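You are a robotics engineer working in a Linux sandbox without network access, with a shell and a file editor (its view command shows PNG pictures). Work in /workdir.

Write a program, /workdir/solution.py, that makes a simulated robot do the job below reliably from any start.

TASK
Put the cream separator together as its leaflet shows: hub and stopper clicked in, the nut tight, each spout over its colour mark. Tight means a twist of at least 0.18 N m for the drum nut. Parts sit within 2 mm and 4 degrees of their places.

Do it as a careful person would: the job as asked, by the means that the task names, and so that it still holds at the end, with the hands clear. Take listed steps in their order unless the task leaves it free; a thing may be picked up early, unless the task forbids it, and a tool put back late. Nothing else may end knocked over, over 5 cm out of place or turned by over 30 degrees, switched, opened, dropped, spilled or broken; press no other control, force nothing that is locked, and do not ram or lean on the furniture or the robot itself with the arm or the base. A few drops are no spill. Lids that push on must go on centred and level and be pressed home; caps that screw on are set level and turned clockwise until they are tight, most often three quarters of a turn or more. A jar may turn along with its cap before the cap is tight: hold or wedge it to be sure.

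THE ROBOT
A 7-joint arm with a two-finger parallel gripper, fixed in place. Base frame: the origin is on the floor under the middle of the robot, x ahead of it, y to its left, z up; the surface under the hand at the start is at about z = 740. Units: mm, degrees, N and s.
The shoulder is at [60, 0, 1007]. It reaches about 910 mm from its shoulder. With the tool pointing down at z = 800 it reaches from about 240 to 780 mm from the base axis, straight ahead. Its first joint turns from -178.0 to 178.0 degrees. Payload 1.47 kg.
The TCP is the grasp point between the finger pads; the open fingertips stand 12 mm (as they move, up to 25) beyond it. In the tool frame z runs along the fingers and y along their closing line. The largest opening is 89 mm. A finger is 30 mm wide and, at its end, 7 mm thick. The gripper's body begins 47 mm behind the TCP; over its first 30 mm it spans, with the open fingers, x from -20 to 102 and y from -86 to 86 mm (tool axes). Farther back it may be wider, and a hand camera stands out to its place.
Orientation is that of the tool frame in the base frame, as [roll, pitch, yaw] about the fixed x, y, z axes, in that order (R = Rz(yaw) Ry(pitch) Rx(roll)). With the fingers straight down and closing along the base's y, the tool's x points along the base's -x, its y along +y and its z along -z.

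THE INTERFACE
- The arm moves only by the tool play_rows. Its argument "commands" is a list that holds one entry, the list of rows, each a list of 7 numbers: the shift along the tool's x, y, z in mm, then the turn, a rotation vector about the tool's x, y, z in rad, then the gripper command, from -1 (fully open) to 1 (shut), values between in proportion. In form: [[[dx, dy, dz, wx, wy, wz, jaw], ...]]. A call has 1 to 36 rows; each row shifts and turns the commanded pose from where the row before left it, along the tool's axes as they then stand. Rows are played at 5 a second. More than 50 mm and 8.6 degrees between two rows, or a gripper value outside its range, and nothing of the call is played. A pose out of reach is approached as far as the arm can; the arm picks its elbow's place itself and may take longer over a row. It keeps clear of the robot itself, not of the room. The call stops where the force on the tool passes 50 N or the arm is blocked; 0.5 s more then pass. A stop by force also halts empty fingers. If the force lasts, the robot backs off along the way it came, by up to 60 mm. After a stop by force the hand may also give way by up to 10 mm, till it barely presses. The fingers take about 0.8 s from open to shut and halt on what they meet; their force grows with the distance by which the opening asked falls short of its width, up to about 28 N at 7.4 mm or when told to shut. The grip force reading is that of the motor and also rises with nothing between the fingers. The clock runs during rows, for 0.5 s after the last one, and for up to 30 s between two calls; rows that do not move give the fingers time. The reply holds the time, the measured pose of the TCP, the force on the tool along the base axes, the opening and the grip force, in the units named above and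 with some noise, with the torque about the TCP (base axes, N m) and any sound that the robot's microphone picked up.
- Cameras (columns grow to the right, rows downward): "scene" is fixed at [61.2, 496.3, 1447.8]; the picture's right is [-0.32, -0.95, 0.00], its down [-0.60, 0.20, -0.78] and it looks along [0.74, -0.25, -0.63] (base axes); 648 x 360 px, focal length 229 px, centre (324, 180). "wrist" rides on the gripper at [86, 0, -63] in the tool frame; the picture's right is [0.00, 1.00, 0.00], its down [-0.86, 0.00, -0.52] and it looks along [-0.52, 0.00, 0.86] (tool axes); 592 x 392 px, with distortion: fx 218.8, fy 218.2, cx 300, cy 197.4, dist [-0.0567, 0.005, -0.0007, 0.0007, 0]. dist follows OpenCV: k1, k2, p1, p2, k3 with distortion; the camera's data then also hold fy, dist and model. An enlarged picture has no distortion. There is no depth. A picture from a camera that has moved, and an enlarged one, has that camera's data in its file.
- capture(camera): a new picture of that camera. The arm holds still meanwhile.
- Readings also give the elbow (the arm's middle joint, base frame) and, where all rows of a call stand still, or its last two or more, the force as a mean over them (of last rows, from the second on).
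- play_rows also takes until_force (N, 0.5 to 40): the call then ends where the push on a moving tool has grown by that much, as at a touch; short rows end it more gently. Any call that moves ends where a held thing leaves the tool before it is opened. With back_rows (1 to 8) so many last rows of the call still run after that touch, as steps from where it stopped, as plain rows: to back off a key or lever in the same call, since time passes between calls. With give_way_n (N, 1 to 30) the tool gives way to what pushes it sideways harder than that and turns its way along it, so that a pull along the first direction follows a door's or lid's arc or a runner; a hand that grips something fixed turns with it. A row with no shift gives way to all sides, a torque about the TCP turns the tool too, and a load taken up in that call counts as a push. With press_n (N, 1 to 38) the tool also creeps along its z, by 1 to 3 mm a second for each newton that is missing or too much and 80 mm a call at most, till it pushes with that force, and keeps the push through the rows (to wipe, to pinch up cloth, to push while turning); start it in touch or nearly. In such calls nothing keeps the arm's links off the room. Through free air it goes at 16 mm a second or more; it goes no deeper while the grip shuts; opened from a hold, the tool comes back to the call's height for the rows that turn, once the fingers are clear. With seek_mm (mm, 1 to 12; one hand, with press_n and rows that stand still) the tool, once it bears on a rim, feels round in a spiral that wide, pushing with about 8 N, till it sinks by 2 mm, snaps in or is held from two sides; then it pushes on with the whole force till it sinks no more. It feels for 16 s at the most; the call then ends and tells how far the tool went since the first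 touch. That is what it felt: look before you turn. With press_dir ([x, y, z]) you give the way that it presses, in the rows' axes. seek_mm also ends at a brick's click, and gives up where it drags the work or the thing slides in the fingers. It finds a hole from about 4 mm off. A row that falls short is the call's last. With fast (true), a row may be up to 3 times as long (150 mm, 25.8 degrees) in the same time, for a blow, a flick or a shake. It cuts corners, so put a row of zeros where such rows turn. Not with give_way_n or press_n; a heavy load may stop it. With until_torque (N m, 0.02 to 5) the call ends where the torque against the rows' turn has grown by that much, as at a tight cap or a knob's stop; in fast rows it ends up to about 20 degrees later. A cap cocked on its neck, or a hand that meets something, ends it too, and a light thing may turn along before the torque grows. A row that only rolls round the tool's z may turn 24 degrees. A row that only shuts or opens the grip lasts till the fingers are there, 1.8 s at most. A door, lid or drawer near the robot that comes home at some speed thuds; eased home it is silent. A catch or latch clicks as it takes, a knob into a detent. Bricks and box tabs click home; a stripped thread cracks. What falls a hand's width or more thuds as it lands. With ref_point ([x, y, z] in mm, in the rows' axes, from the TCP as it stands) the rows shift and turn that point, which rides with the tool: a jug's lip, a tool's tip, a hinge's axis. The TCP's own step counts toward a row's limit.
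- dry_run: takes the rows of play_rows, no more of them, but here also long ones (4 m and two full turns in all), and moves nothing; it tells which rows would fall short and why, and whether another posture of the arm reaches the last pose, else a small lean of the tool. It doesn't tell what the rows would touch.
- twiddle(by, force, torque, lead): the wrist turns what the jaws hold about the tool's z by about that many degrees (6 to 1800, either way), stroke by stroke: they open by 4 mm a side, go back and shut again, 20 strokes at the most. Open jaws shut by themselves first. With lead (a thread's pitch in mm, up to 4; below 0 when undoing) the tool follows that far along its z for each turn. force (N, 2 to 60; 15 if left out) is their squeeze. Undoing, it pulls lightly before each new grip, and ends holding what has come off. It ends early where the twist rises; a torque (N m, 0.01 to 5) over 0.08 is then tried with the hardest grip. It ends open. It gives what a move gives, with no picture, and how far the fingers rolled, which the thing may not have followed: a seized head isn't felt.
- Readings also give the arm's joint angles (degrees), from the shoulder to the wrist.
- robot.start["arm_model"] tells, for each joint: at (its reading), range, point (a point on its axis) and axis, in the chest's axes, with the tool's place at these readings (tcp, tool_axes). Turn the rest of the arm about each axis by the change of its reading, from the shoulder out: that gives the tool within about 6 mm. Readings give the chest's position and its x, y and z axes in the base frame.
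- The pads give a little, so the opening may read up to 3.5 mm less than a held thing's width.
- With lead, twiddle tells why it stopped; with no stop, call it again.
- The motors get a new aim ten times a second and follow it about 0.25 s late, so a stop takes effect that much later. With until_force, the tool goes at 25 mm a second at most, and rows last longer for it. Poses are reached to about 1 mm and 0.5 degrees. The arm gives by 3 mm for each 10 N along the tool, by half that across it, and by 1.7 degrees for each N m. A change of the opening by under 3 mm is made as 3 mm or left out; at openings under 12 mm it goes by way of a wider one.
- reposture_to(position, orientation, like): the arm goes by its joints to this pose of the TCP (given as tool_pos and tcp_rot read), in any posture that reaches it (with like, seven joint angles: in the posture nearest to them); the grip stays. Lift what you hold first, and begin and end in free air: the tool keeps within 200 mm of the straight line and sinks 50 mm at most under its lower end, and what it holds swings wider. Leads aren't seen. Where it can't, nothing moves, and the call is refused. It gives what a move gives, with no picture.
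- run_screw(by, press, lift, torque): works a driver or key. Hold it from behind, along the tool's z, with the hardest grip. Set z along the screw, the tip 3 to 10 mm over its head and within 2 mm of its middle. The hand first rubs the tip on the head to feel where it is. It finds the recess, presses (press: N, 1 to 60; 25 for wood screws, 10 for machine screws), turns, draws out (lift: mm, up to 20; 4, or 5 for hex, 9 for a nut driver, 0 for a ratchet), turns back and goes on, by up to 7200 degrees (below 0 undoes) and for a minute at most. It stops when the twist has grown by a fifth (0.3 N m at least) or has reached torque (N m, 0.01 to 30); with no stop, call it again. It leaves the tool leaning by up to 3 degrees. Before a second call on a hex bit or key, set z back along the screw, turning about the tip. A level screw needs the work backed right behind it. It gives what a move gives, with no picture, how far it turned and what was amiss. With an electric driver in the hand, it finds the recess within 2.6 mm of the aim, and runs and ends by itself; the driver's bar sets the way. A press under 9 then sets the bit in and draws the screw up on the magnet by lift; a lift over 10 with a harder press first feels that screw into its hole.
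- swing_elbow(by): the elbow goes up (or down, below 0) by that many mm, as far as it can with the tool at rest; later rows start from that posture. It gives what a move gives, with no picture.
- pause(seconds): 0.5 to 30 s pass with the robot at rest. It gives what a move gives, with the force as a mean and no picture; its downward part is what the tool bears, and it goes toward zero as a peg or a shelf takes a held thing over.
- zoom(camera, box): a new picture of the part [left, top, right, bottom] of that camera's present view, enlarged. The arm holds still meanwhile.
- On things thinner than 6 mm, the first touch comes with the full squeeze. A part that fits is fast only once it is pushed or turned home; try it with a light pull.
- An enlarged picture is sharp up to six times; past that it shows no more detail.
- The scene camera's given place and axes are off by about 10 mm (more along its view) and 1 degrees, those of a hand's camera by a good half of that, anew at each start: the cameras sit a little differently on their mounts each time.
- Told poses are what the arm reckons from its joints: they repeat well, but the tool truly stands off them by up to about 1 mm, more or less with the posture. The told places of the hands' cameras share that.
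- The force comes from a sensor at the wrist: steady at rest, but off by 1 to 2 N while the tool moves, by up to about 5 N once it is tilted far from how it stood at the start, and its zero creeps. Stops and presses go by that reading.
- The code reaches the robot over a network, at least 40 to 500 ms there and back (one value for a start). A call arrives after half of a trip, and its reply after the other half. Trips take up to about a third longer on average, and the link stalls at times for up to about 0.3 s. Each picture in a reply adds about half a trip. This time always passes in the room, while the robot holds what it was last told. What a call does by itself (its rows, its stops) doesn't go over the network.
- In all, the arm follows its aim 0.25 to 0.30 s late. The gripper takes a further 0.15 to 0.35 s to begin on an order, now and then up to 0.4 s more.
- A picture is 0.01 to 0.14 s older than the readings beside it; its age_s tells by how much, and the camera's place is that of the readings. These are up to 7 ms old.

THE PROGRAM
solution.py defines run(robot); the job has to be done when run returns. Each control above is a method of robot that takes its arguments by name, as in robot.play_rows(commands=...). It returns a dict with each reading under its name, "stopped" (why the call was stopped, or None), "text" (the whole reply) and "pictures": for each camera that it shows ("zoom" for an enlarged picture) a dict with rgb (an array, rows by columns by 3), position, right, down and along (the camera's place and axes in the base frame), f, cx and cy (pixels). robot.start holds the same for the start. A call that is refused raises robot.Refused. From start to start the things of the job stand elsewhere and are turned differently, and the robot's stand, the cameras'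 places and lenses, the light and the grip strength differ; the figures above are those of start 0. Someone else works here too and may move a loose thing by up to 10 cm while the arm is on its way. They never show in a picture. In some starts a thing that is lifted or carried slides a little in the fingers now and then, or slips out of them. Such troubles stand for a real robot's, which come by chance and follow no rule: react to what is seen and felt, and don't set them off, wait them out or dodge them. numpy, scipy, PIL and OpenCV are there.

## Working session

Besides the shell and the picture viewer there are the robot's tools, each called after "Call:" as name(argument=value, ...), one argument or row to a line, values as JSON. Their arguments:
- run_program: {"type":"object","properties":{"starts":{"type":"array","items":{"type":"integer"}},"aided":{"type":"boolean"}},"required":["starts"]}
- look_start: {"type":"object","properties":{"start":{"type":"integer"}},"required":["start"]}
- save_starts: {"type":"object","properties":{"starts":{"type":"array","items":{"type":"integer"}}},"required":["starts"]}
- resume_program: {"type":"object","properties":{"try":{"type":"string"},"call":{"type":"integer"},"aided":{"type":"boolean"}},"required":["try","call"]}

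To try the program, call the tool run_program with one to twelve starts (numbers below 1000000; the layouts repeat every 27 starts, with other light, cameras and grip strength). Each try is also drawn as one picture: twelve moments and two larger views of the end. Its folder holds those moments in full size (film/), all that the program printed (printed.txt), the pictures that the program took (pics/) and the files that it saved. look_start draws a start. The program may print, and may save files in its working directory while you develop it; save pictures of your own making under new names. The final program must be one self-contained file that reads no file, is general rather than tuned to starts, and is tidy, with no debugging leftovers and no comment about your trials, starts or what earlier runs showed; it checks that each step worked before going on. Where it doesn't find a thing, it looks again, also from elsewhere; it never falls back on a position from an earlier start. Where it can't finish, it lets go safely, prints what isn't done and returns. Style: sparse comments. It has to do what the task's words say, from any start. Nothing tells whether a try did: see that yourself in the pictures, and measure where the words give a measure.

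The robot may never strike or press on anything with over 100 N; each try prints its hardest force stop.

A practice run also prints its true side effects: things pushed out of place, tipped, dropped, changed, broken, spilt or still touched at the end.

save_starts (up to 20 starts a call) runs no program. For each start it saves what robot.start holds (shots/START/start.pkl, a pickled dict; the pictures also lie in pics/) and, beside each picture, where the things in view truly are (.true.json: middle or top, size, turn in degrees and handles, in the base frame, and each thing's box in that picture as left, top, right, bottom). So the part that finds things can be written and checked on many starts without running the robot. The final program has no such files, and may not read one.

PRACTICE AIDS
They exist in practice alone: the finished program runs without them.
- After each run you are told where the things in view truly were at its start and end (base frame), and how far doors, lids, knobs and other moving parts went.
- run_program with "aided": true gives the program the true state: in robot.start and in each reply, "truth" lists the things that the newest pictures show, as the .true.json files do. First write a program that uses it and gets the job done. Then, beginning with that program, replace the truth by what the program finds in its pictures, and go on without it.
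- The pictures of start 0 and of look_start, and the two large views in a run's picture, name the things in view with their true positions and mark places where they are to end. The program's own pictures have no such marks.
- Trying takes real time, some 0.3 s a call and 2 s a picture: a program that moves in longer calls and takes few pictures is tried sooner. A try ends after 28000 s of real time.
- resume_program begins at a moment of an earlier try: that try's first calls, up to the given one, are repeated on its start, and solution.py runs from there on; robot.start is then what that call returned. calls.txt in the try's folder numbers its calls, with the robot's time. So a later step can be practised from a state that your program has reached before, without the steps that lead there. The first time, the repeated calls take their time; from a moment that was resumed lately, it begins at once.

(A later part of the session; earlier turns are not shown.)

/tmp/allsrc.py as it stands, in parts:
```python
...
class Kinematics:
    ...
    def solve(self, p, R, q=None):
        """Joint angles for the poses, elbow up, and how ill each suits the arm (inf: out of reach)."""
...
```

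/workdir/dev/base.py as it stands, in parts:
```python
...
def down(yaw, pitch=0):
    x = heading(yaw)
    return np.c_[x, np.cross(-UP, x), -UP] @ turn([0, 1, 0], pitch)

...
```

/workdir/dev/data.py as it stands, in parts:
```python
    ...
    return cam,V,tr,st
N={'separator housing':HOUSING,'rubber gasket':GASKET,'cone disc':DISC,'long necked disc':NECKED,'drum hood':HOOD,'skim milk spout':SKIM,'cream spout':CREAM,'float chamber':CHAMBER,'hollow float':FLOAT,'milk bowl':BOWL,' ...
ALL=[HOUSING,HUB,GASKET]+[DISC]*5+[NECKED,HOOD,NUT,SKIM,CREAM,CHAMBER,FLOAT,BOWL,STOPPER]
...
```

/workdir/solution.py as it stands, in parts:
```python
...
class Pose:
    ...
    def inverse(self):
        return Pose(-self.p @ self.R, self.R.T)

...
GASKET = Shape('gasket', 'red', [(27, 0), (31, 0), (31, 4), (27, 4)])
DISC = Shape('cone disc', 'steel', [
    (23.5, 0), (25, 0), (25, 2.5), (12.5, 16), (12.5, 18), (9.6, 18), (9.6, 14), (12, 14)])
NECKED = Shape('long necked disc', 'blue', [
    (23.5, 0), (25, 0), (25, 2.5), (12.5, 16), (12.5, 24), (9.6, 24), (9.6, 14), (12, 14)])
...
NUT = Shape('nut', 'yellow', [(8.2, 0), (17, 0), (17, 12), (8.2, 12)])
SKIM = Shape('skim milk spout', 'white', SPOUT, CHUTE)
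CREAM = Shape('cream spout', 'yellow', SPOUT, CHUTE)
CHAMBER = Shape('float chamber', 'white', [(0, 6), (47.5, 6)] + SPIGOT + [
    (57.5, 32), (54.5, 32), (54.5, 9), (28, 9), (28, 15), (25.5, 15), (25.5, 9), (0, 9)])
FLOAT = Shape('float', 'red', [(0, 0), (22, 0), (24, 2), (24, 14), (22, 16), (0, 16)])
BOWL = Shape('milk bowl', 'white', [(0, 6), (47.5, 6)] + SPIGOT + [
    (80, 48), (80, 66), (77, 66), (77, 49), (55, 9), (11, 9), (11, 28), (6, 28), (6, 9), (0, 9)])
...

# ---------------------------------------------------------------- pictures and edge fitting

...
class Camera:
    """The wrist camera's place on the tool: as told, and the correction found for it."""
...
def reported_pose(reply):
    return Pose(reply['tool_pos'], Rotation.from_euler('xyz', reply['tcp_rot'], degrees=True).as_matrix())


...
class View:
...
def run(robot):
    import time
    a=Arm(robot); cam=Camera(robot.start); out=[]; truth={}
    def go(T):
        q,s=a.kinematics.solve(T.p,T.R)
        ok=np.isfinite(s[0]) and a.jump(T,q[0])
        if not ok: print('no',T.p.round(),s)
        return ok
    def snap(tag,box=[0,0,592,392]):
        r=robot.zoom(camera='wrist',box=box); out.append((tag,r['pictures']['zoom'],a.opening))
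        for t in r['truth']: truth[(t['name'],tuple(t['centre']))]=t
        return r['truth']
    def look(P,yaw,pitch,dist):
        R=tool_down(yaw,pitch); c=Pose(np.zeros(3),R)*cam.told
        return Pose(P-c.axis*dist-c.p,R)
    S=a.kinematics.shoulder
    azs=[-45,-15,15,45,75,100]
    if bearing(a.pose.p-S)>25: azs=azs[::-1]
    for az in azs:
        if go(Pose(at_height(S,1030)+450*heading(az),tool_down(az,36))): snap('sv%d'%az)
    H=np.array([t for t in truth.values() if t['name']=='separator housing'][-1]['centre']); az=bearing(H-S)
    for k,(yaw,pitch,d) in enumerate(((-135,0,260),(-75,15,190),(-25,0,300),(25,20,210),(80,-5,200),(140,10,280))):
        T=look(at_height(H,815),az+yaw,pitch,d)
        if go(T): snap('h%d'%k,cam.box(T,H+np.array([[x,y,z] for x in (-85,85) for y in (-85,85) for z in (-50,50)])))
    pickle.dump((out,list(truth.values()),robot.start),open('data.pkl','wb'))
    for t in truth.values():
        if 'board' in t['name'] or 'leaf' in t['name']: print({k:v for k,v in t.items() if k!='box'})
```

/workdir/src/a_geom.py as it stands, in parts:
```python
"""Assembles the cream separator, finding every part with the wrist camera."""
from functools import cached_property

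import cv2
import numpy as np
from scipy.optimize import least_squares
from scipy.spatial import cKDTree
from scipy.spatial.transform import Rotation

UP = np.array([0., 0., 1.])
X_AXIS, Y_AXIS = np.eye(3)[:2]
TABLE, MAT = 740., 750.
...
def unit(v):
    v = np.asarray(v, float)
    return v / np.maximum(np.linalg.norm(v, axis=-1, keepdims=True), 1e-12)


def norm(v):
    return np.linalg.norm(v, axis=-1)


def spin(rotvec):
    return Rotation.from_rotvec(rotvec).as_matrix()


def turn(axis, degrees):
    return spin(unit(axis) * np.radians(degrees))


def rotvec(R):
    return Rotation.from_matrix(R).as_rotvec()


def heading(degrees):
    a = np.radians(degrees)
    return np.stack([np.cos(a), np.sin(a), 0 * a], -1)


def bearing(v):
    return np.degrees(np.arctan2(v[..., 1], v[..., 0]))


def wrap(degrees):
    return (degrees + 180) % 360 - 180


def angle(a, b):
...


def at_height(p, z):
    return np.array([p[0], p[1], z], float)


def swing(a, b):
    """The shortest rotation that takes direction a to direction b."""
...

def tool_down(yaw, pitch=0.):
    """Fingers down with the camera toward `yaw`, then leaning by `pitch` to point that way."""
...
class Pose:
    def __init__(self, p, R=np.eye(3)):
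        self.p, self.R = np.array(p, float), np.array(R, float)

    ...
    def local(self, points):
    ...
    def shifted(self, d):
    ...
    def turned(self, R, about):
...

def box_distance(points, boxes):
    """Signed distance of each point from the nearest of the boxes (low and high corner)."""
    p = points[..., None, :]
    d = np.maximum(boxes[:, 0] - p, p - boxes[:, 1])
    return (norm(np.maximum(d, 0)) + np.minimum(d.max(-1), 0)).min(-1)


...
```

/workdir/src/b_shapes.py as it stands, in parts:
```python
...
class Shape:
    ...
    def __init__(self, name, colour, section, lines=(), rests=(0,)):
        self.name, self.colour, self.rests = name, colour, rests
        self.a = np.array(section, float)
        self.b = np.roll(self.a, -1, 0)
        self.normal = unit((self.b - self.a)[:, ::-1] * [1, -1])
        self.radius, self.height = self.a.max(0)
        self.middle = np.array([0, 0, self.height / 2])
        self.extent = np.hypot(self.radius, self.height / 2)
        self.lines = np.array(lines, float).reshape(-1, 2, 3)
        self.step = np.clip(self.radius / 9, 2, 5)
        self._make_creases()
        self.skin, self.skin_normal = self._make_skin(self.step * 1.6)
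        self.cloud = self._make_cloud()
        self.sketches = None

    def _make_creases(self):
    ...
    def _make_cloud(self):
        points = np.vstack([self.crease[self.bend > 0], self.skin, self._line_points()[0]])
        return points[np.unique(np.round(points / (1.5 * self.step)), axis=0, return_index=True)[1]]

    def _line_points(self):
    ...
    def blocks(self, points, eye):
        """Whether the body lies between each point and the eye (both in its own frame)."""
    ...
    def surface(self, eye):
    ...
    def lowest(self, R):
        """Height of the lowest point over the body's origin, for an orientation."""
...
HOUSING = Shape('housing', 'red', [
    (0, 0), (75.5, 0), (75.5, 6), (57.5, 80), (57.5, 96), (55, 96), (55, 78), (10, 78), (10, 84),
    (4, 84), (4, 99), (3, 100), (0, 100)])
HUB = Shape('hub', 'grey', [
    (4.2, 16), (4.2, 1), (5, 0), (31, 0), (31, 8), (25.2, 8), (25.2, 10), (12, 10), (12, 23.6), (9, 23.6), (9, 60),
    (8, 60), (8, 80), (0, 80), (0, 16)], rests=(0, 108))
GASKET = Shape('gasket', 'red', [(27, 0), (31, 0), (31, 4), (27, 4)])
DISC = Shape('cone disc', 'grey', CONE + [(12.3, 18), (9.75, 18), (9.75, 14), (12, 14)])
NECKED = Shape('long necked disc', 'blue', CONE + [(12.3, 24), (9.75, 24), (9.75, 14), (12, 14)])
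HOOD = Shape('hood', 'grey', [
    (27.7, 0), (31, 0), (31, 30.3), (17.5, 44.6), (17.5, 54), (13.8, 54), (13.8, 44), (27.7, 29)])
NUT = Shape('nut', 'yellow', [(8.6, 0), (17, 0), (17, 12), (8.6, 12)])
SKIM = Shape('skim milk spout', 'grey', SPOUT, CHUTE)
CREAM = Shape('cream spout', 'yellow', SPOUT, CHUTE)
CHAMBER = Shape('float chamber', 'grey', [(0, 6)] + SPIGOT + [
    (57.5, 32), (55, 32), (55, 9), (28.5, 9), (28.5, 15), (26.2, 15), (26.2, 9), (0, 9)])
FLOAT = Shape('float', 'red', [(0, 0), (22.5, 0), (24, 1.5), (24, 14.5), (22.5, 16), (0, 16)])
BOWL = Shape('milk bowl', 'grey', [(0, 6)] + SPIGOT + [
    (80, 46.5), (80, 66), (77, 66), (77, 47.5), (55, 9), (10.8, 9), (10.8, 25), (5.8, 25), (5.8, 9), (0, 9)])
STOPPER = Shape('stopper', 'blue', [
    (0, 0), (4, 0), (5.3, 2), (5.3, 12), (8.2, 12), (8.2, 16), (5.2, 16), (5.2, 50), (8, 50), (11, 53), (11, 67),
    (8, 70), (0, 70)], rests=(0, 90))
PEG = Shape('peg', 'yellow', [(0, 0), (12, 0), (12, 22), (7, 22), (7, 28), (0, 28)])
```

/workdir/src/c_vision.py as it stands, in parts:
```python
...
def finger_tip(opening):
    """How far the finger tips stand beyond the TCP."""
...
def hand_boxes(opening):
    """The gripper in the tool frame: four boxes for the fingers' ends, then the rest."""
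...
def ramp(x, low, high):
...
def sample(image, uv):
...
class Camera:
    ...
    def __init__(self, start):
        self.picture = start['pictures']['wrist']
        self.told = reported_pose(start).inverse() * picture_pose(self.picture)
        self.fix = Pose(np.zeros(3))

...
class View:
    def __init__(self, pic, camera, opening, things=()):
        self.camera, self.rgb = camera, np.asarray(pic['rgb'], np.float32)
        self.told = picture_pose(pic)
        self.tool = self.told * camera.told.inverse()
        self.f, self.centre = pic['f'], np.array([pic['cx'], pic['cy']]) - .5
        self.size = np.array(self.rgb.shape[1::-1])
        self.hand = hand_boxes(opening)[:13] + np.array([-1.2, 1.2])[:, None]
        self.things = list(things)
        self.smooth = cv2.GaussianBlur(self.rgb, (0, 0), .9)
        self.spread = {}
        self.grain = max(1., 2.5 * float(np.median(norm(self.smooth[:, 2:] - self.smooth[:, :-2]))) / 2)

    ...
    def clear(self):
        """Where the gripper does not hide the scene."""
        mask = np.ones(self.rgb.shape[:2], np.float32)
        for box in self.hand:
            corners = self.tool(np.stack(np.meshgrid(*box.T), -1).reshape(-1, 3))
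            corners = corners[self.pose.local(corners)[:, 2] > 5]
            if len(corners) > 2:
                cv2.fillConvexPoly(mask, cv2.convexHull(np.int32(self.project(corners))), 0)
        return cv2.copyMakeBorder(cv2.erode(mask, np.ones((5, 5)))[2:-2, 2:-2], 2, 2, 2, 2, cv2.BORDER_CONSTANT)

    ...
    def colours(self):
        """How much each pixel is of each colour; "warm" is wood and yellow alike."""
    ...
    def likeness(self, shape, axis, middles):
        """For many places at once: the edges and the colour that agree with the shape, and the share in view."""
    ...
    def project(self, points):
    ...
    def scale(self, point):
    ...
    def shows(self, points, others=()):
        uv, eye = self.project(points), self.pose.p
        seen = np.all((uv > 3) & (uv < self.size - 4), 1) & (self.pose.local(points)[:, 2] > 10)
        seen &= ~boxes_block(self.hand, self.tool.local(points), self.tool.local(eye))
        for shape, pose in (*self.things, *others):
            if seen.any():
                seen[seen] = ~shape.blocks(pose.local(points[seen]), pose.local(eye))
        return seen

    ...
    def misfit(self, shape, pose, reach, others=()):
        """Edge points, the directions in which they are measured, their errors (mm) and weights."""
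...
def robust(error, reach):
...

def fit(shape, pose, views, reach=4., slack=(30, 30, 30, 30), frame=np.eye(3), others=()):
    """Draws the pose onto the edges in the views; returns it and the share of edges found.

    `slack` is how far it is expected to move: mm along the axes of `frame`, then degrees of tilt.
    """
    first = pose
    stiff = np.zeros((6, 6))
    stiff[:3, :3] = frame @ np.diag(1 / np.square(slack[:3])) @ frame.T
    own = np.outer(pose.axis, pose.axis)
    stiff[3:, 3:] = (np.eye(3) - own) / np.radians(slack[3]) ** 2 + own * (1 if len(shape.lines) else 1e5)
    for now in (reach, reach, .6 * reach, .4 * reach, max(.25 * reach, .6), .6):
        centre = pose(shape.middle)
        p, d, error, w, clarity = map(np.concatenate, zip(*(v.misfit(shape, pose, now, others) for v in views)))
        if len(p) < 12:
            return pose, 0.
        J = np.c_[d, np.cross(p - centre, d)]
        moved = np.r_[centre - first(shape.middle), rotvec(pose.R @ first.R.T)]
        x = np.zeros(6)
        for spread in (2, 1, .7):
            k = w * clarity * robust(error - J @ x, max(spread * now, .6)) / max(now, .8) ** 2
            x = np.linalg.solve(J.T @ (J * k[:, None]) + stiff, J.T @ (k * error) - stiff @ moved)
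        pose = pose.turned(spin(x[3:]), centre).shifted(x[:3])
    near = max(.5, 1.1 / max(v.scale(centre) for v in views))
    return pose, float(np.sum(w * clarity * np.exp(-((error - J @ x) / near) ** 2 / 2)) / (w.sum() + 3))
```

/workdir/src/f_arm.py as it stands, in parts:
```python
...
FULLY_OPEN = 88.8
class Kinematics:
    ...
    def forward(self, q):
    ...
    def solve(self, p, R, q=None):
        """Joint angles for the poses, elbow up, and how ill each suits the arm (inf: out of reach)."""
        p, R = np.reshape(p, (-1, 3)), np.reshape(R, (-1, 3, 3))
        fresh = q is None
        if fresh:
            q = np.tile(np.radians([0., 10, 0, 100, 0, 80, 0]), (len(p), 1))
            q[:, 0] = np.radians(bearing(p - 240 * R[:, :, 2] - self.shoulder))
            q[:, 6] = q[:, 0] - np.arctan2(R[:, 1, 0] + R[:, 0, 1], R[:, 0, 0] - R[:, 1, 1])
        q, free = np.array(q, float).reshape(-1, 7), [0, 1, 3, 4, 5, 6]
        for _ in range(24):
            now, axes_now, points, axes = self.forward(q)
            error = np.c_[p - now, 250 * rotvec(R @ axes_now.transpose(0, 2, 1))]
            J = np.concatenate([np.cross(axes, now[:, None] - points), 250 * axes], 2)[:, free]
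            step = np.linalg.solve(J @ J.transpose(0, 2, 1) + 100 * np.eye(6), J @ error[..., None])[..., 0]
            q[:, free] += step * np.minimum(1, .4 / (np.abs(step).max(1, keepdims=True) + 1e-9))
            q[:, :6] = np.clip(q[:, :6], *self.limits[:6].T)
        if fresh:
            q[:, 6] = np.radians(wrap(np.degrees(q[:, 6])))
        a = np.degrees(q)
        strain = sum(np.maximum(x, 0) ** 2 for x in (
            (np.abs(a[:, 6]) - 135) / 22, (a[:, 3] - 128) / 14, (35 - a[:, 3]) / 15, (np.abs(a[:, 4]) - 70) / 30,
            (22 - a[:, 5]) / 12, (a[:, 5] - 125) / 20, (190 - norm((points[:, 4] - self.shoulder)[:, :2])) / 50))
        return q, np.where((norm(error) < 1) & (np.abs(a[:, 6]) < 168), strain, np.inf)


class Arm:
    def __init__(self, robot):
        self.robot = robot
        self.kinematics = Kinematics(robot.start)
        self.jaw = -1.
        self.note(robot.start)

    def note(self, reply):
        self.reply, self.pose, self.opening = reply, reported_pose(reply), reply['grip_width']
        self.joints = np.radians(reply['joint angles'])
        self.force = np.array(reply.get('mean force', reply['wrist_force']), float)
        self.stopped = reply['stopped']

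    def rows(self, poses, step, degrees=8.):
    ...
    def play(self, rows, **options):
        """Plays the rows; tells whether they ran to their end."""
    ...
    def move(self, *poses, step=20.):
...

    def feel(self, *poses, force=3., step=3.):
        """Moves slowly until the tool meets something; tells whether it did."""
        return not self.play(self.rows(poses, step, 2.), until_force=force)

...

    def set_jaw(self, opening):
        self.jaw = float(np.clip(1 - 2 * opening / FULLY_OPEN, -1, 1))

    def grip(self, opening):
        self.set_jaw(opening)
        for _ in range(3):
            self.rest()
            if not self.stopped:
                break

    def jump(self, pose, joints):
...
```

View /tmp/m.png

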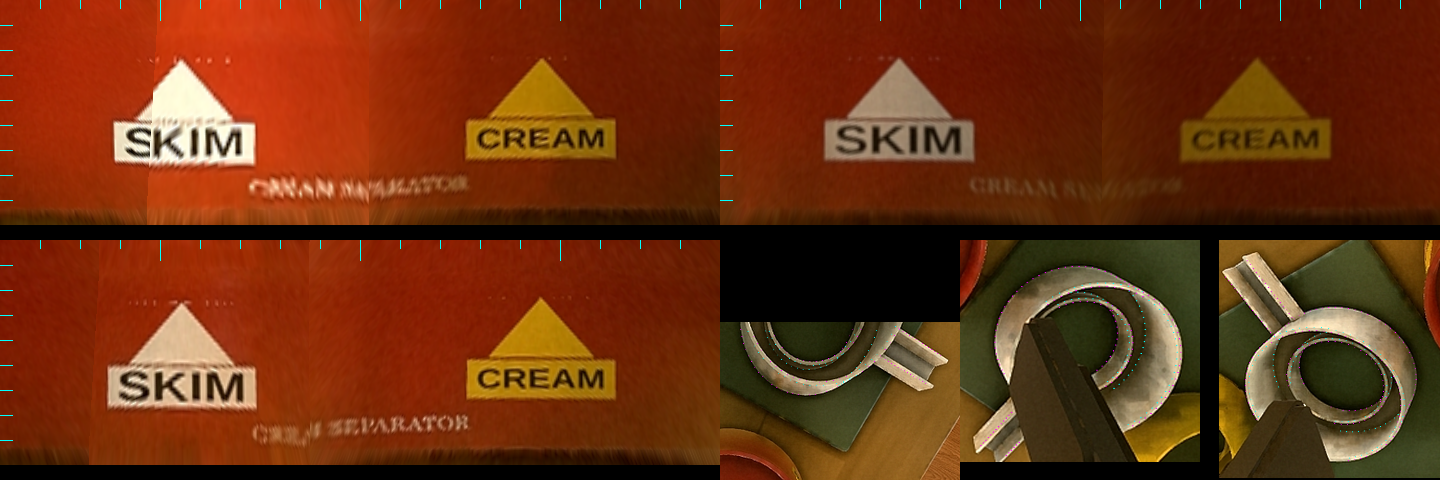

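```bash
cd /workdir && python3 - <<'E'
s=open('src/b_shapes.py').read()
s=s.replace('''        points = np.vstack([self.crease[self.bend > 0], self.skin, self._line_points()[0]])
''','''        line = self._line_points()[0]
        points = np.vstack([self.crease[self.bend > 0], self.skin, line, line - 12 * UP])
''')
s=s.replace('''        self.sketches = None
''','''        self.bounds = np.array([[self.cloud.min(0), self.cloud.max(0)]])
        self.girth = np.array([self.a[self.a[:, 1] >= z - 1, 0].max() for z in range(int(self.height) + 1)])
        self.sketches = None
''')
open('src/b_shapes.py','w').write(s)

s=open('src/c_vision.py').read()
s=s.replace("def __init__(self, pic, camera, opening, things=()):","def __init__(self, pic, camera, opening):").replace("        self.things = list(things)\n","")
s=s.replace('''        for shape, pose in (*self.things, *others):
            if seen.any():
                seen[seen] = ~shape.blocks(pose.local(points[seen]), pose.local(eye))
''','''        for shape, pose in others:
            offset, rays = pose(shape.middle) - eye, unit(points - eye)
            near = seen & (offset @ offset - (rays @ offset) ** 2 < shape.extent ** 2)
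            if near.any():
                seen[near] = ~shape.blocks(pose.local(points[near]), pose.local(eye))
''')
i=s.index("def fit(")
s=s[:i]+'''def fit(parts, pose, views, reach, slack, others=(), frame=np.eye(3)):
    """Draws a rigid group of (shape, place) onto the edges in the views; returns its pose and the share found.

    `slack` is how far it is expected to move: mm along the axes of `frame`, then degrees of tilt and of spin.
    """
    first, pivot = pose, np.mean([place(shape.middle) for shape, place in parts], 0)
    stiff, own = np.zeros((6, 6)), np.outer(pose.axis, pose.axis)
    stiff[:3, :3] = frame @ np.diag(1 / np.square(slack[:3])) @ frame.T
    stiff[3:, 3:] = (np.eye(3) - own) / np.radians(slack[3]) ** 2 + own / np.radians(slack[4]) ** 2
    for now in (reach, reach, .6 * reach, .4 * reach, max(.25 * reach, .6), .6):
        centre, placed = pose(pivot), [(shape, pose * place) for shape, place in parts]
        rows = [v.misfit(*part, now, [*others, *placed[:i], *placed[i + 1:]])
                for v in views for i, part in enumerate(placed)]
        p, d, error, w, clarity = map(np.concatenate, zip(*rows))
        if len(p) < 12:
            return pose, 0.
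        J = np.c_[d, np.cross(p - centre, d)]
        moved = np.r_[centre - first(pivot), rotvec(pose.R @ first.R.T)]
        x = np.zeros(6)
        for spread in (2, 1, .7):
            k = w * clarity * robust(error - J @ x, max(spread * now, .6)) / max(now, .8) ** 2
            x = np.linalg.solve(J.T @ (J * k[:, None]) + stiff, J.T @ (k * error) - stiff @ moved)
        pose = pose.turned(spin(x[3:]), centre).shifted(x[:3])
    near = max(.45, .7 / max(v.scale(centre) for v in views))
    return pose, float(np.sum(w * clarity * np.exp(-((error - J @ x) / near) ** 2 / 2)) / (w.sum() + 3))
'''
open('src/c_vision.py','w').write(s)
s=open('src/a_geom.py').read()
s=s.replace("def __init__(self, p, R=np.eye(3)):","def __init__(self, p=(0, 0, 0), R=np.eye(3)):")
s=s.replace('''def box_distance(''','''def corners(boxes):
    return np.stack([boxes[:, [i, j, k], [0, 1, 2]] for i in (0, 1) for j in (0, 1) for k in (0, 1)], 1)


def box_distance(''')
s=s.replace("from scipy.spatial import cKDTree\n","")
open('src/a_geom.py','w').write(s)
s=open('src/c_vision.py').read()
s=s.replace('''        for box in self.hand:
            corners = self.tool(np.stack(np.meshgrid(*box.T), -1).reshape(-1, 3))
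            corners = corners[self.pose.local(corners)[:, 2] > 5]
            if len(corners) > 2:
                cv2.fillConvexPoly(mask, cv2.convexHull(np.int32(self.project(corners))), 0)
''','''        for box in self.tool(corners(self.hand)):
            box = box[self.pose.local(box)[:, 2] > 5]
            if len(box) > 2:
                cv2.fillConvexPoly(mask, cv2.convexHull(np.int32(self.project(box))), 0)
''').replace("self.fix = Pose(np.zeros(3))","self.fix = Pose()")
open('src/c_vision.py','w').write(s)
E
cat > src/d_detect.py <<'E'


# ---------------------------------------------------------------- finding things

class Thing:
    def __init__(self, shape, pose, score=0., views=()):
        self.shape, self.pose, self.score, self.views = shape, pose, score, list(views)

    @property
    def middle(self):
        return self.pose(self.shape.middle)

    @property
    def cloud(self):
        return self.pose(self.shape.cloud)

    def __iter__(self):
        return iter((self.shape, self.pose))

    def overlaps(self, other):
        """Whether the two would take up the same room, or one would be a detail of the other."""
        small, big = sorted((self, other), key=lambda t: t.shape.extent)
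        if norm(small.middle - big.middle) > small.shape.extent + big.shape.extent + 50:
            return False
        if GASKET in (small.shape, big.shape) and {small.shape, big.shape} & {DISC, NECKED, NUT}:
            return False
        p = big.pose.local(small.cloud)
        inside = norm(p[:, :2]) < big.shape.girth[np.clip(p[:, 2], 0, big.shape.height).astype(int)] - 1
        if len(big.shape.lines):
            inside |= (np.abs(p[:, 0] - 85) < 28) & (np.abs(p[:, 1]) < 10)
        return np.mean(inside & (p[:, 2] > -6) & (p[:, 2] < big.shape.height + 6)) > .2


def level_grid(centre, reach, step=4.):
    x = np.arange(-reach, reach + step, step)
    return np.stack([*np.meshgrid(x, x), np.zeros((len(x), len(x)))], -1) + centre


def colour_share(colour, views, points, blur=1):
    """For points on a grid, the share of the views that show the colour there."""
    uvs = [v.project(points) for v in views]
    shown = sum(sample(v.colours[colour], uv) for v, uv in zip(views, uvs))
    seen = sum(sample(v.clear, uv) for v, uv in zip(views, uvs))
    return cv2.blur(shown, (blur, blur)) / (cv2.blur(seen, (blur, blur)) + .1)


def guesses(shape, views, grid, rests, count):
    """The likeliest rough poses of a shape that rests at about the grid's level."""
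    size = int(shape.extent / norm(grid[0, 1] - grid[0, 0])) * 2 + 1
    share = colour_share(shape.colour, views, grid + UP * min(shape.height / 2, shape.radius), size)
    spots = grid[share > (.06 if shape is GASKET else .14)]
    near = [sample(v.clear, v.project(spots)) > 0 for v in views]
    if shape.radius > 40:
        near = [v.shows(spots + UP * shape.height) | n for v, n in zip(views, near)]
    rows = []
    for tilt in rests if len(spots) else ():
        for yaw in range(0, 360, 15) if tilt % 180 else (0,):
            R = turn(UP, yaw) @ turn(Y_AXIS, tilt)
            for lift in (0,) if tilt % 180 else (-4, 4, 12):
                middles = spots + UP * (lift + shape.middle @ R[2] - shape.lowest(R))
                total = np.zeros((3, len(spots)))
                for view, some in zip(views, near):
                    if some.any():
                        total[:, some] += view.likeness(shape, R[:, 2], middles[some])
                score = np.maximum(total[0], 0) * (total[1] + .1 * total[2]) / (total[2] + .4) ** 2
                rows += [(score[i], middles[i], R) for i in np.argsort(-score)[:40 * count]]
    found = []
    for score, middle, R in sorted(rows, key=lambda row: -row[0]):
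        if found and (len(found) == count or score < .25 * found[0].score):
            break
        if all(norm(middle - t.middle) > .6 * shape.extent or angle(R[:, 2], t.pose.axis) > 50 for t in found):
            found.append(Thing(shape, Pose(middle - R @ shape.middle, R), score))
    return found


def judge(shape, pose, views, others=(), reach=4., slack=(15, 15, 8, 25), frame=np.eye(3)):
    """The shape fitted to the views, scored by edges and colour."""
    pose, share = fit([(shape, Pose())], pose, views, reach, (*slack, 20 if len(shape.lines) else .1), others, frame)
    tint = np.concatenate([v.tint(shape, pose, others) for v in views])
    return Thing(shape, pose, share * ramp(tint.sum() / (len(tint) + 1), -.15, .55), views)


def best_of(things):
    return max(things, key=lambda thing: thing.score)


def aim_chute(thing, views):
    """A spout's pose, turned about its axis to where its chute shows."""
    def evidence(pose):
        rows = [v.misfit(thing.shape, pose, 2.) for v in views]
        edges = sum(np.sum((w * c * robust(e, 3))[norm(pose.local(p)[:, :2]) > 60]) for p, _, e, w, c in rows)
        bed = pose([(x, y, 12) for x in range(66, 108, 6) for y in (-7, 0, 7)])
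        return edges * sum(sample(v.colours[thing.shape.colour], v.project(bed)).mean() + .2 for v in views)
    return max((thing.pose * Pose(R=turn(UP, a)) for a in range(0, 360, 4)), key=evidence)


def settle(thing, views, others=(), levels=(TABLE, MAT, MAT + 8)):
    """Fits a thing as standing on one of the levels, and as leaning any way; keeps the best."""
    shape, pose = thing
    poses = [pose] + [pose.turned(turn(heading(a), 16), thing.middle) for a in range(0, 360, 72)]
    tries = [judge(shape, start, views, others) for start in poses]
    leaning = best_of(tries)
    for z in levels if leaning.pose.tilt < 25 else ():
        for start in (thing, leaning):
            upright = Pose(at_height(start.middle, z), swing(start.pose.axis, UP) @ start.pose.R)
            tries.append(judge(shape, upright, views, others, slack=(15, 15, .05, .03)))
            tries[-1].score *= 1.07
    return best_of(tries)


def views_of(thing, views, most=3):
    """The views that show most of a thing."""
    worth = [v.shows(thing.cloud[::9]).mean() ** 2 * v.scale(thing.middle) for v in views]
    return [views[i] for i in np.argsort(worth)[::-1][:most] if worth[i] > .3 * max(worth)]


def detect(shapes, views, grid, known=(), rests=None):
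    """Finds the shapes (one entry for each thing sought) among the known things."""
    candidates = []
    for shape in dict.fromkeys(shapes):
        for guess in guesses(shape, views, grid, rests or shape.rests, 2 * shapes.count(shape) + 3):
            good = views_of(guess, views)
            if good and not any(guess.overlaps(t) for t in known):
                thing = settle(guess, good, known)
                if len(shape.lines):
                    thing = settle(Thing(shape, aim_chute(thing, good)), good, known)
                candidates.append(thing)
    found, left = [], list(shapes)
    for thing in sorted(candidates, key=lambda t: -t.score * t.shape.extent ** .3):
        if thing.shape in left and thing.score > .15 and not any(thing.overlaps(t) for t in (*known, *found)):
            found.append(thing)
            left.remove(thing.shape)
    return found


def find_boards(views, shoulder):
    """The two green boards, left one first, each with its y axis pointing away from the robot."""
    grid = level_grid(at_height(shoulder, MAT), 950, 3.)
    mask = cv2.morphologyEx(np.uint8(colour_share('green', views, grid) > .42), cv2.MORPH_OPEN, np.ones((4, 4)))
    count, labels = cv2.connectedComponents(cv2.morphologyEx(mask, cv2.MORPH_CLOSE, np.ones((13, 13))))
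    boards = []
    for label in range(1, count):
        centre, size, yaw = cv2.minAreaRect(np.float32(grid[labels == label][:, :2]))
        if 285 < min(size) and max(size) < 370:
            boards.append((at_height(centre, MAT), yaw))
    if len(boards) != 2:
        return []
    boards.sort(key=lambda board: -bearing(board[0] - shoulder))
    along = bearing(boards[1][0] - boards[0][0])
    return [Pose(p, turn(UP, along + (yaw - along + 45) % 90 - 45)) for p, yaw in boards]


def find_border(board, side, views):
    """Where the table's wood ends on one side of a board, as a frame whose y axis points beyond."""
    strip = np.c_[np.arange(-200, 201, 8.), np.zeros(51), np.full(51, TABLE - MAT)]
    lines = [board * Pose(R=turn(UP, side + yaw)) * Pose((0, y, 0))
             for y in range(185, 400, 3) for yaw in np.arange(-14, 14.1, 1.5)]
    before, beyond = (np.array([line(strip + [0, y, 0]) for line in lines]) for y in (-5, 5))
    score = sum(sample(v.colours['warm'], v.project(before)) * sample(v.colours['grey'], v.project(beyond))
                for v in views)
    return lines[int(np.argmax(np.minimum(score, 2).sum(1)))].shifted(UP * (TABLE - MAT))


def find_mark(colour, base, views, others):
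    """The bearing of the triangle of that colour on the housing's side, or None."""
    bearings, z = np.arange(0, 360, .25), np.arange(28., 70.)[:, None]
    out = heading(bearings)
    points = base.p + out * np.interp(z, (6, 80), (75.8, 57.8))[..., None] + UP * z[..., None]
    off = np.abs(wrap(bearings))
    half = np.where(z < 42, 18.5, .54 * (66.5 - z))
    inside, around, tip = off < half, (off >= half) & (off < np.maximum(half, 0) + 7), (off < half - 1) & (z > 44)

    def over(mask, values):
        spectrum = np.sum(np.fft.rfft(mask) * np.fft.rfft(values), 0)
        return np.fft.irfft(spectrum) / mask.sum()

    score = np.zeros(len(bearings))
    for view in views:
        seen = view.shows(points.reshape(-1, 3), others).reshape(points.shape[:2])
        seen &= np.sum(unit(view.pose.p - points) * (out + .24 * UP), -1) > .25
        red, own = (sample(view.colours[name], view.project(points)) for name in ('red', colour))
        contrast = over(around, red * seen) + over(inside, (1 - red) * seen) - 1
        score = np.maximum(score, contrast * (over(tip, own * seen) > .4))
    peak = bearings[np.argmax(score)]
    top = np.maximum(score - score.max() + .05, 0) * (np.abs(wrap(bearings - peak)) < 5)
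    return peak + top @ wrap(bearings - peak) / top.sum() if score.max() > .55 else None


def calibrate(camera, sightings):
    """Corrects the camera's place from sightings (view, housing's top in the camera's frame) of the housing."""
    def errors(x):
        fix, rows = Pose(x[:3], spin(x[3:6] / 200)), []
        for view, seen in sightings:
            d, ray = (view.told * fix).local(x[6:] + UP * 90) - seen, unit(seen)
            rows.append(d - .75 * ray * (ray @ d))
        return np.r_[np.ravel(rows), x[:6] * .03, (x[8] - TABLE) * .5]

    view, seen = sightings[-1]
    x = least_squares(errors, np.r_[np.zeros(6), at_height(view.pose(seen), TABLE)], loss='cauchy', f_scale=.6).x
    camera.fix = Pose(x[:3], spin(x[3:6] / 200))
    return x[6:], norm(errors(x)[:-7].reshape(-1, 3))
E
cat > src/e_scene.py <<'E'


# ---------------------------------------------------------------- what is where

PEGS = [(x, -13, 0) for x in (-129, -43, 43, 129)] + [(x, -113, 0) for x in (-129, -43)]
BOARD = np.array([[(-164, -159, -10), (164, 159, 0)]], float)
RAILS = np.array([[(26, -148, 0), (33, -78, 8)], [(53, -148, 0), (60, -78, 8)]], float)
BLOCK = np.array([[(117, -38, 0), (153, -2, 18)]], float)


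class Scene:
    def __init__(self, shoulder):
        self.shoulder = shoulder
        self.boards, self.screens, self.loose = [], [], []
        self.base, self.built = None, [(HOUSING, Pose())]
        self.unknown_top = TABLE + 105

    @property
    def tower(self):
        return [Thing(shape, self.base * place) for shape, place in self.built] if self.base else []

    @property
    def pegs(self):
        return [Thing(PEG, board * Pose(p)) for board in self.boards[:1] for p in PEGS]

    @property
    def showing(self):
        """The parts of the tower that are not shut in by others."""
        shapes = {shape for shape, _ in self.built}
        hidden = {GASKET, DISC, NECKED} if HOOD in shapes else set()
        hidden |= {HUB, HOOD, NUT} if CHAMBER in shapes else set()
        hidden |= {FLOAT} if BOWL in shapes else set()
        return [(shape, place) for shape, place in self.built if shape not in hidden]

    @property
    def top(self):
        return max(place.p[2] + shape.height for shape, place in self.built)

    def others(self, but=None):
        standing = [Thing(shape, self.base * place) for shape, place in self.showing] if self.base else []
        return [thing for thing in self.loose + standing if thing is not but]

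    def lay_out(self, boards, views):
        """Takes the boards' places and finds the leaflets behind them and the wall beside them."""
        self.boards = boards
        leaflet, wall = np.array([[(-330, 0, 0), (330, 200, 310)]]), np.array([[(-900, 0, 0), (900, 200, 900)]])
        self.screens = [(find_border(board, 0, views) * Pose(R=turn(X_AXIS, -25)), leaflet) for board in boards]
        self.screens.append((find_border(boards[1], -90, views), wall))
        self.screens.append((Pose(self.shoulder), np.array([[(-80, -80, -300), (80, 80, 120)]])))

    def floors(self):
        table = np.array([[(-2000, -2000, 0), (2000, 2000, self.unknown_top or TABLE)]])
        return [(Pose(), table)] + [(board, np.vstack([BOARD, extra])) for board, extra in zip(self.boards, (RAILS, BLOCK))]

    def level(self, points):
        """The height of the surface at each point."""
        on = [box_distance(board.local(points) * [1, 1, 0] - UP, BOARD) < 0 for board in self.boards]
        return np.where(np.any(on, 0), MAT, TABLE)


class Room:
    """Tells how far the hand, and what it holds, would keep from everything else."""

    def __init__(self, scene, but=None):
        self.points = np.vstack([t.cloud for t in scene.others(but) + scene.pegs] + [np.zeros((0, 3))])
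        self.tall = self.points[self.points[:, 2] > TABLE + 90][::4]
        self.floors, self.screens = scene.floors(), scene.screens

    @staticmethod
    def nearest(points, pose, boxes, far=60):
        p = pose.local(points)
        p = p[np.all((p > boxes[:, 0].min(0) - far) & (p < boxes[:, 1].max(0) + far), 1)]
        return box_distance(p, boxes).min(initial=far)

    def gaps(self, tool, opening, held=None, links=None):
        """The gap to things and the gap to the surfaces beneath."""
        boxes = hand_boxes(opening)
        tips = [(x, side * (opening / 2 + y), finger_tip(opening)) for x in (-7, 0, 7) for y in (0, 7) for side in (-1, 1)]
        outline = tool(np.vstack([corners(boxes).reshape(-1, 3), tips]))
        gap = self.nearest(self.points, tool, boxes)
        if held:
            outline = np.vstack([outline, (tool * held.pose)(held.shape.cloud[::3])])
            gap = min(gap, self.nearest(self.points, tool * held.pose, held.shape.bounds))
        if links is not None:
            forearm = np.linspace(links[3], links[5], 7)
            gap = min(gap, norm(self.tall[:, None] - forearm).min(initial=200) - 60,
                      *(self.nearest(forearm, *screen, 130) - 60 for screen in self.screens[:3]))
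        gap = min([gap] + [self.nearest(outline, *screen) - 3 for screen in self.screens])
        return gap, min(self.nearest(outline, *floor, 200) for floor in self.floors)
E
cat > src/g_grips.py <<'E'


# ---------------------------------------------------------------- ways to take a part

class Grip(NamedTuple):
    radius: float     # of the point between the pads
    height: float     # of that point over the part's base
    reaches: tuple    # how far the finger ends may go beyond that point
    width: float
    slack: float      # how much wider the fingers come in
    lean: float       # the most that the hand may lean about the closing line
    cost: float = 0.

    @property
    def opening(self):
        return self.width + self.slack

    @property
    def shallow(self):
        """So low a rim that the fingers have to go right down to the surface."""
        return self.reaches[-1] <= 3


RIM = Grip(0, 2, (5, 2), 50, 8, 12)
GRIPS = {
    HUB: [Grip(0, 52, (14, 9), 18, 16, 80), Grip(0, 68, (9,), 16, 16, 80, 1)],
    GASKET: [Grip(26.7, 3, (3,), 8.8, 7.2, 0)],
    DISC: [RIM],
    NECKED: [RIM, Grip(0, 22, (3.5,), 24.6, 10, 20, 2)],
    HOOD: [Grip(0, 22, (15, 10), 62, 12, 40), Grip(0, 51, (5.5,), 35, 10, 20, 2)],
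    NUT: [Grip(0, 9, (7, 5), 34, 10, 36)],
    SKIM: [Grip(55.2, 36, (13,), 4.6, 16, 30)],
    CREAM: [Grip(55.2, 36, (13,), 4.6, 16, 30)],
    CHAMBER: [Grip(55.2, 26, (14,), 4.6, 16, 48)],
    FLOAT: [Grip(0, 12, (7.5, 5), 48, 10, 36)],
    BOWL: [Grip(0, 21, (9,), 21.6, 14, 16), Grip(77.8, 60, (11,), 4.5, 16, 36, 3)],
    STOPPER: [Grip(0, 60, (9, 6.5), 22, 12, 72)],
}


class Grasp(NamedTuple):
    grip: Grip
    tool: Pose        # in the part's frame
    cost: float


def grasps(thing):
    """All the ways to take the thing as it lies."""
    up = thing.pose.R[2]
    lying = abs(up[2]) < .6
    if not lying:
        up = UP * np.sign(up[2])
    found = []
    for grip in GRIPS[thing.shape]:
        if lying:
            turns = [bearing(up) + 90 + roll for roll in (0, -12, 12, -24, 24, -36, 36)]
            leans = [side * lean for lean in range(30, 151, 6) for side in (-1, 1)]
        else:
            turns = range(0, 360 if grip.radius else 180, 15)
            leans = [lean + 180 * (up[2] < 0) for lean in np.arange(-80, 81, 4) if abs(lean) <= grip.lean
                     and (abs(lean) < 10 or lean % 8 == 0 or abs(lean) > grip.lean - 4)]
        for yaw, lean, flip, reach in product(turns, leans, (0, 180), grip.reaches):
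            R = tool_down(yaw - 90, lean) @ turn(UP, flip)
            slope = np.arctan2(-R[:, 0] @ up, -R[:, 2] @ up)
            if abs(slope) > np.radians(62):
                continue
            sine, cosine = max(abs(np.sin(slope)), 1e-6), np.cos(slope)
            side = np.clip(15 - reach * (1 - .6 * cosine) / sine, 0, 10)
            depth = (reach - (15 - side) * sine) / cosine
            pad = np.array([np.sign(slope) * side, 0, finger_tip(grip.width) - depth])
            cost = grip.cost + (np.degrees(slope) / (40 if lying else .45 * grip.lean + 6)) ** 2
            cost += 1.5 * (reach < grip.reaches[0]) + (abs(R[:, 1] @ up) / .3) ** 2
            found.append(Grasp(grip, Pose(heading(yaw) * grip.radius + UP * grip.height - R @ pad, R), cost))
    return found


def cheapest(costs, extra):
    """The index with the least sum of cost and extra(index), working out few extras; None if all are infinite."""
    best, least = None, np.inf
    for i in np.argsort(costs):
        if costs[i] >= least:
            break
        total = costs[i] + extra(i)
        if total < least:
            best, least = i, total
    return best, least


def crowding(gap, least, ample):
    return np.inf if gap < least else 8 * max(1 - (gap - least) / (ample - least), 0) ** 2
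E
python3 - <<'E'
s=open('/workdir/src/a_geom.py').read()
s=s.replace("from functools import cached_property\n","from functools import cached_property\nfrom itertools import product\nfrom typing import NamedTuple\n")
open('/workdir/src/a_geom.py','w').write(s)
E
grep -h -i "mean\|twist\|heard" runs/02[1-4]*/printed.txt | cut -c1-420 | sort | uniq | awk 'NR%6==1' | head -14
```

```text
grip 246.2 [390.2, 238.0, 773.3] [179.9, -0.1, 90.0] F [-0.4, -0.3, 4.9] [0.03, 0.06, -0.01] w 49.6 25.9 ['mean force: [-0.52, -0.47, 4.32]']
grip 574.7 [330.0, -151.6, 797.9] [179.9, 0.1, -0.1] F [-0.2, -0.6, 0.2] [0.11, 0.03, 0.0] w 4.8 26.1 ['mean force: [-0.12, -0.51, 0.31]']
twiddle 459.6 [435.1, -27.1, 917.7] [-179.7, 0.5, -160.2] F [-0.1, -0.4, 0.1] [0.07, -0.01, 0.0] w 50.8 0.0 ['mean force: [-0.03, -0.49, 0.01]', 'fingers rolled: 1060.0', 'strokes: 7']
```

```bash
cd /workdir && python3 - <<'E'
s=open('src/f_arm.py').read()
s=s.replace('''        self.jaw = -1.
        self.note(robot.start)
''','''        self.jaw, self.clicks = -1., 0
        self.note(robot.start)
''')
s=s.replace('''        self.stopped = reply['stopped']
''','''        self.twist = reply['wrist_torque'][2]
        self.stopped = reply['stopped']
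        self.clicks += any(line.startswith('heard') and ('snap' in line or 'click' in line)
                           for line in reply['text'].splitlines())
''')
s=s.replace("self.reply, self.pose, self.opening = reply, reported_pose(reply), reply['grip_width']","self.pose, self.opening = reported_pose(reply), reply['grip_width']")
s=s.replace('''    def feel(self, *poses, force=3., step=3.):''','''    def shift(self, d):
        return self.move(self.pose.shifted(d), step=10.)

    def feel(self, *poses, force=3., step=2.):''')
s=s.replace('''    def set_jaw(self, opening):
        self.jaw = float(np.clip(1 - 2 * opening / FULLY_OPEN, -1, 1))

    def grip(self, opening):
        self.set_jaw(opening)
        for _ in range(3):
            self.rest()
            if not self.stopped:
                break
''','''    def grip(self, opening):
        self.jaw = float(np.clip(1 - 2 * opening / FULLY_OPEN, -1, 1))
        for _ in range(3):
            self.rest()
            if not self.stopped:
                break
''')
s=s.replace('''        return q, np.where((norm(error) < 1) & (np.abs(a[:, 6]) < 168), strain, np.inf)
''','''        return q, np.where((norm(error) < 1) & (np.abs(a[:, 6]) < 168), strain, np.inf)

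    def reach(self, poses):
        return self.solve([pose.p for pose in poses], [pose.R for pose in poses])

    def links(self, q):
        return self.forward(q[None])[2][0]
''')
open('src/f_arm.py','w').write(s)
E
cat > src/h_worker.py <<'E'


# ---------------------------------------------------------------- moving about and looking

class Mishap(Exception):
    """Something is not as it was taken to be; the step can be tried again."""


class Stuck(Exception):
    """The job can't go on."""


def slant(toward, degrees):
    """A direction that points down, tipped toward a bearing."""
    return heading(toward) * np.sin(np.radians(degrees)) - UP * np.cos(np.radians(degrees))


def around(centre, reach, height=0.):
    return centre + np.vstack([heading(np.arange(0, 360, 30.)) * reach + UP * z for z in (0, height)])


class Worker:
    def __init__(self, robot):
        self.robot, self.arm, self.camera = robot, Arm(robot), Camera(robot.start)
        self.kinematics = self.arm.kinematics
        self.scene = Scene(self.kinematics.shoulder)
        self.held, self.grip = None, None

    def azimuth(self, point):
        return bearing(point - self.scene.shoulder)

    def effort(self, poses, *others):
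        """Joint angles for the poses and what it costs to get there, and to the poses beside them."""
        q, cost = self.kinematics.reach(poses)
        cost = cost + np.abs(q - self.arm.joints) @ [.5, .2, 0, .2, .3, .3, .35]
        for beside in others:
            cost += .5 * self.kinematics.solve([b.p for b in beside], [b.R for b in beside], q)[1]
        return q, cost

    def choose(self, poses, costs=0., least=20., ample=45., opening=None):
        room = Room(self.scene)
        q, effort = self.effort(poses)
        best, _ = cheapest(costs + effort, lambda i: crowding(min(room.gaps(
            poses[i], opening or self.arm.opening, self.held, self.kinematics.links(q[i]))), least, ample))
        if best is None:
            raise Mishap('there is no room for the hand')
        return poses[best]

    def check_hold(self):
        if self.held and self.arm.opening < .45 * self.grip.width:
            shape, self.held = self.held.shape, None
            raise Mishap(f'the {shape.name} slipped out of the fingers')

    def route(self, goal):
        """A way to the goal on which the joints turn evenly, raised where it passes over things."""
        arm, room = self.arm, Room(self.scene)
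        end = self.kinematics.reach([goal])[0][0]
        count = int(max(norm(goal.p - arm.pose.p) / 25, np.abs(end - arm.joints)[4:].max() / .13,
                        abs(wrap(self.azimuth(goal.p) - self.azimuth(arm.pose.p))) / 3)) + 2
        t = np.linspace(0, 1, count)[:, None]
        q = arm.joints + t * (end - arm.joints)
        p, R, links, _ = self.kinematics.forward(q)
        sag = np.linspace(arm.pose.p[2], goal.p[2], count) - p[:, 2]
        p += ((1 - t) * (arm.pose.p - p[0]) + t * (goal.p - p[-1])) * [1, 1, 0] + UP * sag[:, None]
        R[0], R[-1] = arm.pose.R, goal.R

        def gap(i, lift=0):
            return min(room.gaps(Pose(p[i] + UP * lift, R[i]), arm.opening, self.held, links[i] + UP * (sag[i] + lift)))

        way = np.r_[0, np.cumsum(norm(np.diff(p, axis=0)) + 100 * norm(np.diff(R[..., 0], axis=0)))]
        need = np.minimum(np.minimum(gap(0) + .3 * way, gap(-1) + .3 * (way[-1] - way)), 26) - 1
        lifts = np.array([next((lift for lift in range(0, 330, 15) if gap(i, lift) >= need[i]), 0) for i in range(count)])
        last = gap(-1)
        z = np.pad(np.where(lifts > 0, p[:, 2] + lifts, 0), 1)
        z = np.maximum(p[:, 2], np.max([z[:-2], z[1:-1], z[2:]], 0))
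        p[:, 2] = np.minimum(np.maximum.accumulate(z), np.maximum.accumulate(z[::-1])[::-1])
        for _ in range(5):
            far = ~np.isfinite(self.kinematics.solve(p, R, q)[1]) & (norm((p - self.scene.shoulder)[:, :2]) > 550)
            if not far.any():
                break
            p[far] -= 10 * heading(self.azimuth(p[far]))
        return [Pose(*pose) for pose in zip(p, R)] + [goal], end, last

    def travel(self, goal):
        arm = self.arm
        for attempt in range(4):
            path, joints, gap = self.route(goal)
            path.reverse()
            slow = 1
            while gap < 35 and slow < len(path) and norm(path[slow].p - goal.p) < 35 - gap:
                slow += 1
            if gap >= 35:
                arm.move(*path[::-1], step=30.)
            elif arm.move(*path[:slow - 1:-1], step=30.):
                arm.feel(*path[slow - 1::-1], force=8., step=5.)
            self.check_hold()
            off = max(norm(arm.pose.p - goal.p), 2 * angle(arm.pose.R.T, goal.R.T).max())
            if off < 3:
                return
            if arm.stopped and 'force' in arm.stopped:
                arm.shift(UP * 30)
                raise Mishap('the hand met something on its way')
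            if attempt and arm.shift(UP * 80):
                arm.jump(goal.shifted(UP * 80), joints)
        raise Mishap('the arm does not get there')

    def photo(self, points=None):
        height, width = self.camera.picture['rgb'].shape[:2]
        box = [0, 0, width, height] if points is None else self.camera.box(self.arm.pose, points)
        return View(self.robot.zoom(camera='wrist', box=box)['pictures']['zoom'], self.camera, self.arm.opening)

    def look(self, points, along, distance=270., aim=(0, -.2), yaw=None):
        """Brings the camera to see the points along about that direction, and takes a picture."""
        target, poses, costs = (points.min(0) + points.max(0)) / 2, [], []
        for turned, pitch, more in product(range(0, 360, 15), range(-10, 70, 10), (0, 50, 110)):
            R = tool_down(turned, pitch)
            eye = Pose(R=R) * self.camera.mount
            ray = eye.R @ unit([*aim, 1])
            poses.append(Pose(target - (distance + more) * ray - eye.p, R))
            costs.append((angle(ray, along) / 8) ** 2 + more / 20 + (0 if yaw is None else (wrap(turned - yaw) / 20) ** 2))
            for shape, pose in self.scene.tower[::4]:
                if norm((pose.p - target)[:2]) > 90:
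                    line = np.linspace(target, target - distance * ray, 12)
                    costs[-1] += 3 * np.any((norm((line - pose.p)[:, :2]) < 90) & (line[:, 2] < pose.p[2] + shape.height))
        if not self.held and self.arm.jaw > -1:
            self.arm.grip(FULLY_OPEN)
        self.travel(self.choose(poses, np.array(costs), 35., 60.))
        return self.photo(points)

    def scan(self, spots, sides=(-70, 70), reach=125.):
        views = []
        for side in sides:
            views += [self.look(around(spot, reach, 30), slant(self.azimuth(spot) + side, 20)) for spot in spots]
            spots = spots[::-1]
        return views

    def sweep(self, offset):
        """Wide pictures of all that lies around the robot."""
        azimuths = np.arange(-45, 100, 28) + offset
        views = []
        for azimuth in azimuths[::1 if self.azimuth(self.arm.pose.p) < 25 else -1]:
            pose = Pose(at_height(self.scene.shoulder, 1030 + abs(offset) * 3) + 450 * heading(azimuth), tool_down(azimuth, 36))
            if self.arm.jump(pose, self.kinematics.reach([pose])[0][0]):
                views.append(self.photo())
        return views

    def get_bearings(self):
        """Finds the boards and the housing, and on the housing the camera's true place."""
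        scene, views = self.scene, []
        for offset in (0, 14, -10):
            views += self.sweep(offset)
            boards = find_boards(views, scene.shoulder)
            if boards:
                grid = level_grid(at_height((boards[0].p + boards[1].p) / 2, TABLE + 4), 400, 6.)
                found = [thing for view in views for thing in detect([HOUSING], [view], grid)]
                if found:
                    break
        else:
            raise Stuck('the boards and the housing were not found')
        scene.lay_out(boards, views)
        self.align_camera(max(found, key=lambda thing: thing.score * thing.views[0].scale(thing.middle)).pose.p)
        scene.lay_out(find_boards(views, scene.shoulder) or boards, views)

    def align_camera(self, spot):
        stations = [(-130, 15, 230, (.45, -.3)), (-80, 25, 200, (-.5, -.25)), (-30, 20, 300, (.7, -.45)),
                    (10, -10, 190, (0, -.1)), (50, 25, 290, (-.7, -.4)), (95, 5, 210, (0, -.45)), (140, 20, 240, (.3, -.1))]
        sightings = []
        for _ in range(4):
            for yaw, tip, distance, aim in stations:
                yaw += self.azimuth(spot)
                view = self.look(around(at_height(spot, TABLE), 100, 100), slant(yaw + 180, tip), distance, aim, yaw)
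                for shape, pose in detect([HOUSING], [view], level_grid(at_height(spot, TABLE + 4), 130)):
                    thing = judge(shape, Pose(pose(shape.middle) - shape.middle), [view], slack=(20, 20, 20, 1))
                    sightings.append((view, view.pose.local(thing.pose((0, 0, 90)))))
                    spot = thing.pose.p
            stations.reverse()
            if len(sightings) >= 6:
                spot, errors = calibrate(self.camera, sightings[-9:])
                if np.mean(errors < 1) > .8:
                    self.scene.base = Pose(spot)
                    return
        raise Stuck('the housing could not be measured')

    def survey(self, shapes, sides=(-70, 70), rests=None):
        """Looks over the whole table for the shapes; takes what it finds as the loose things."""
        scene = self.scene
        left, right = scene.boards
        spots = [left((x, y, 0)) for x, y in ((-105, -100), (-105, 115), (105, -100), (105, 115))]
        spots += [(left((0, 150, 0)) + right((0, 150, 0))) / 2]
        spots += [right((x, y, 0)) for x, y in ((-95, 110), (-95, -95), (105, 110), (105, -95))]
        views = self.scan(spots, sides)
        scene.boards = find_boards(views, scene.shoulder) or scene.boards
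        self.place_tower(views_of(scene.tower[0], views), 8.)
        scene.loose = []
        scene.loose = detect(shapes, views, level_grid(at_height((left.p + right.p) / 2, TABLE + 6), 620), scene.others(), rests)
        scene.unknown_top = None
        return views

    def search(self, shapes, spot, sides=(-70, 70), rests=None):
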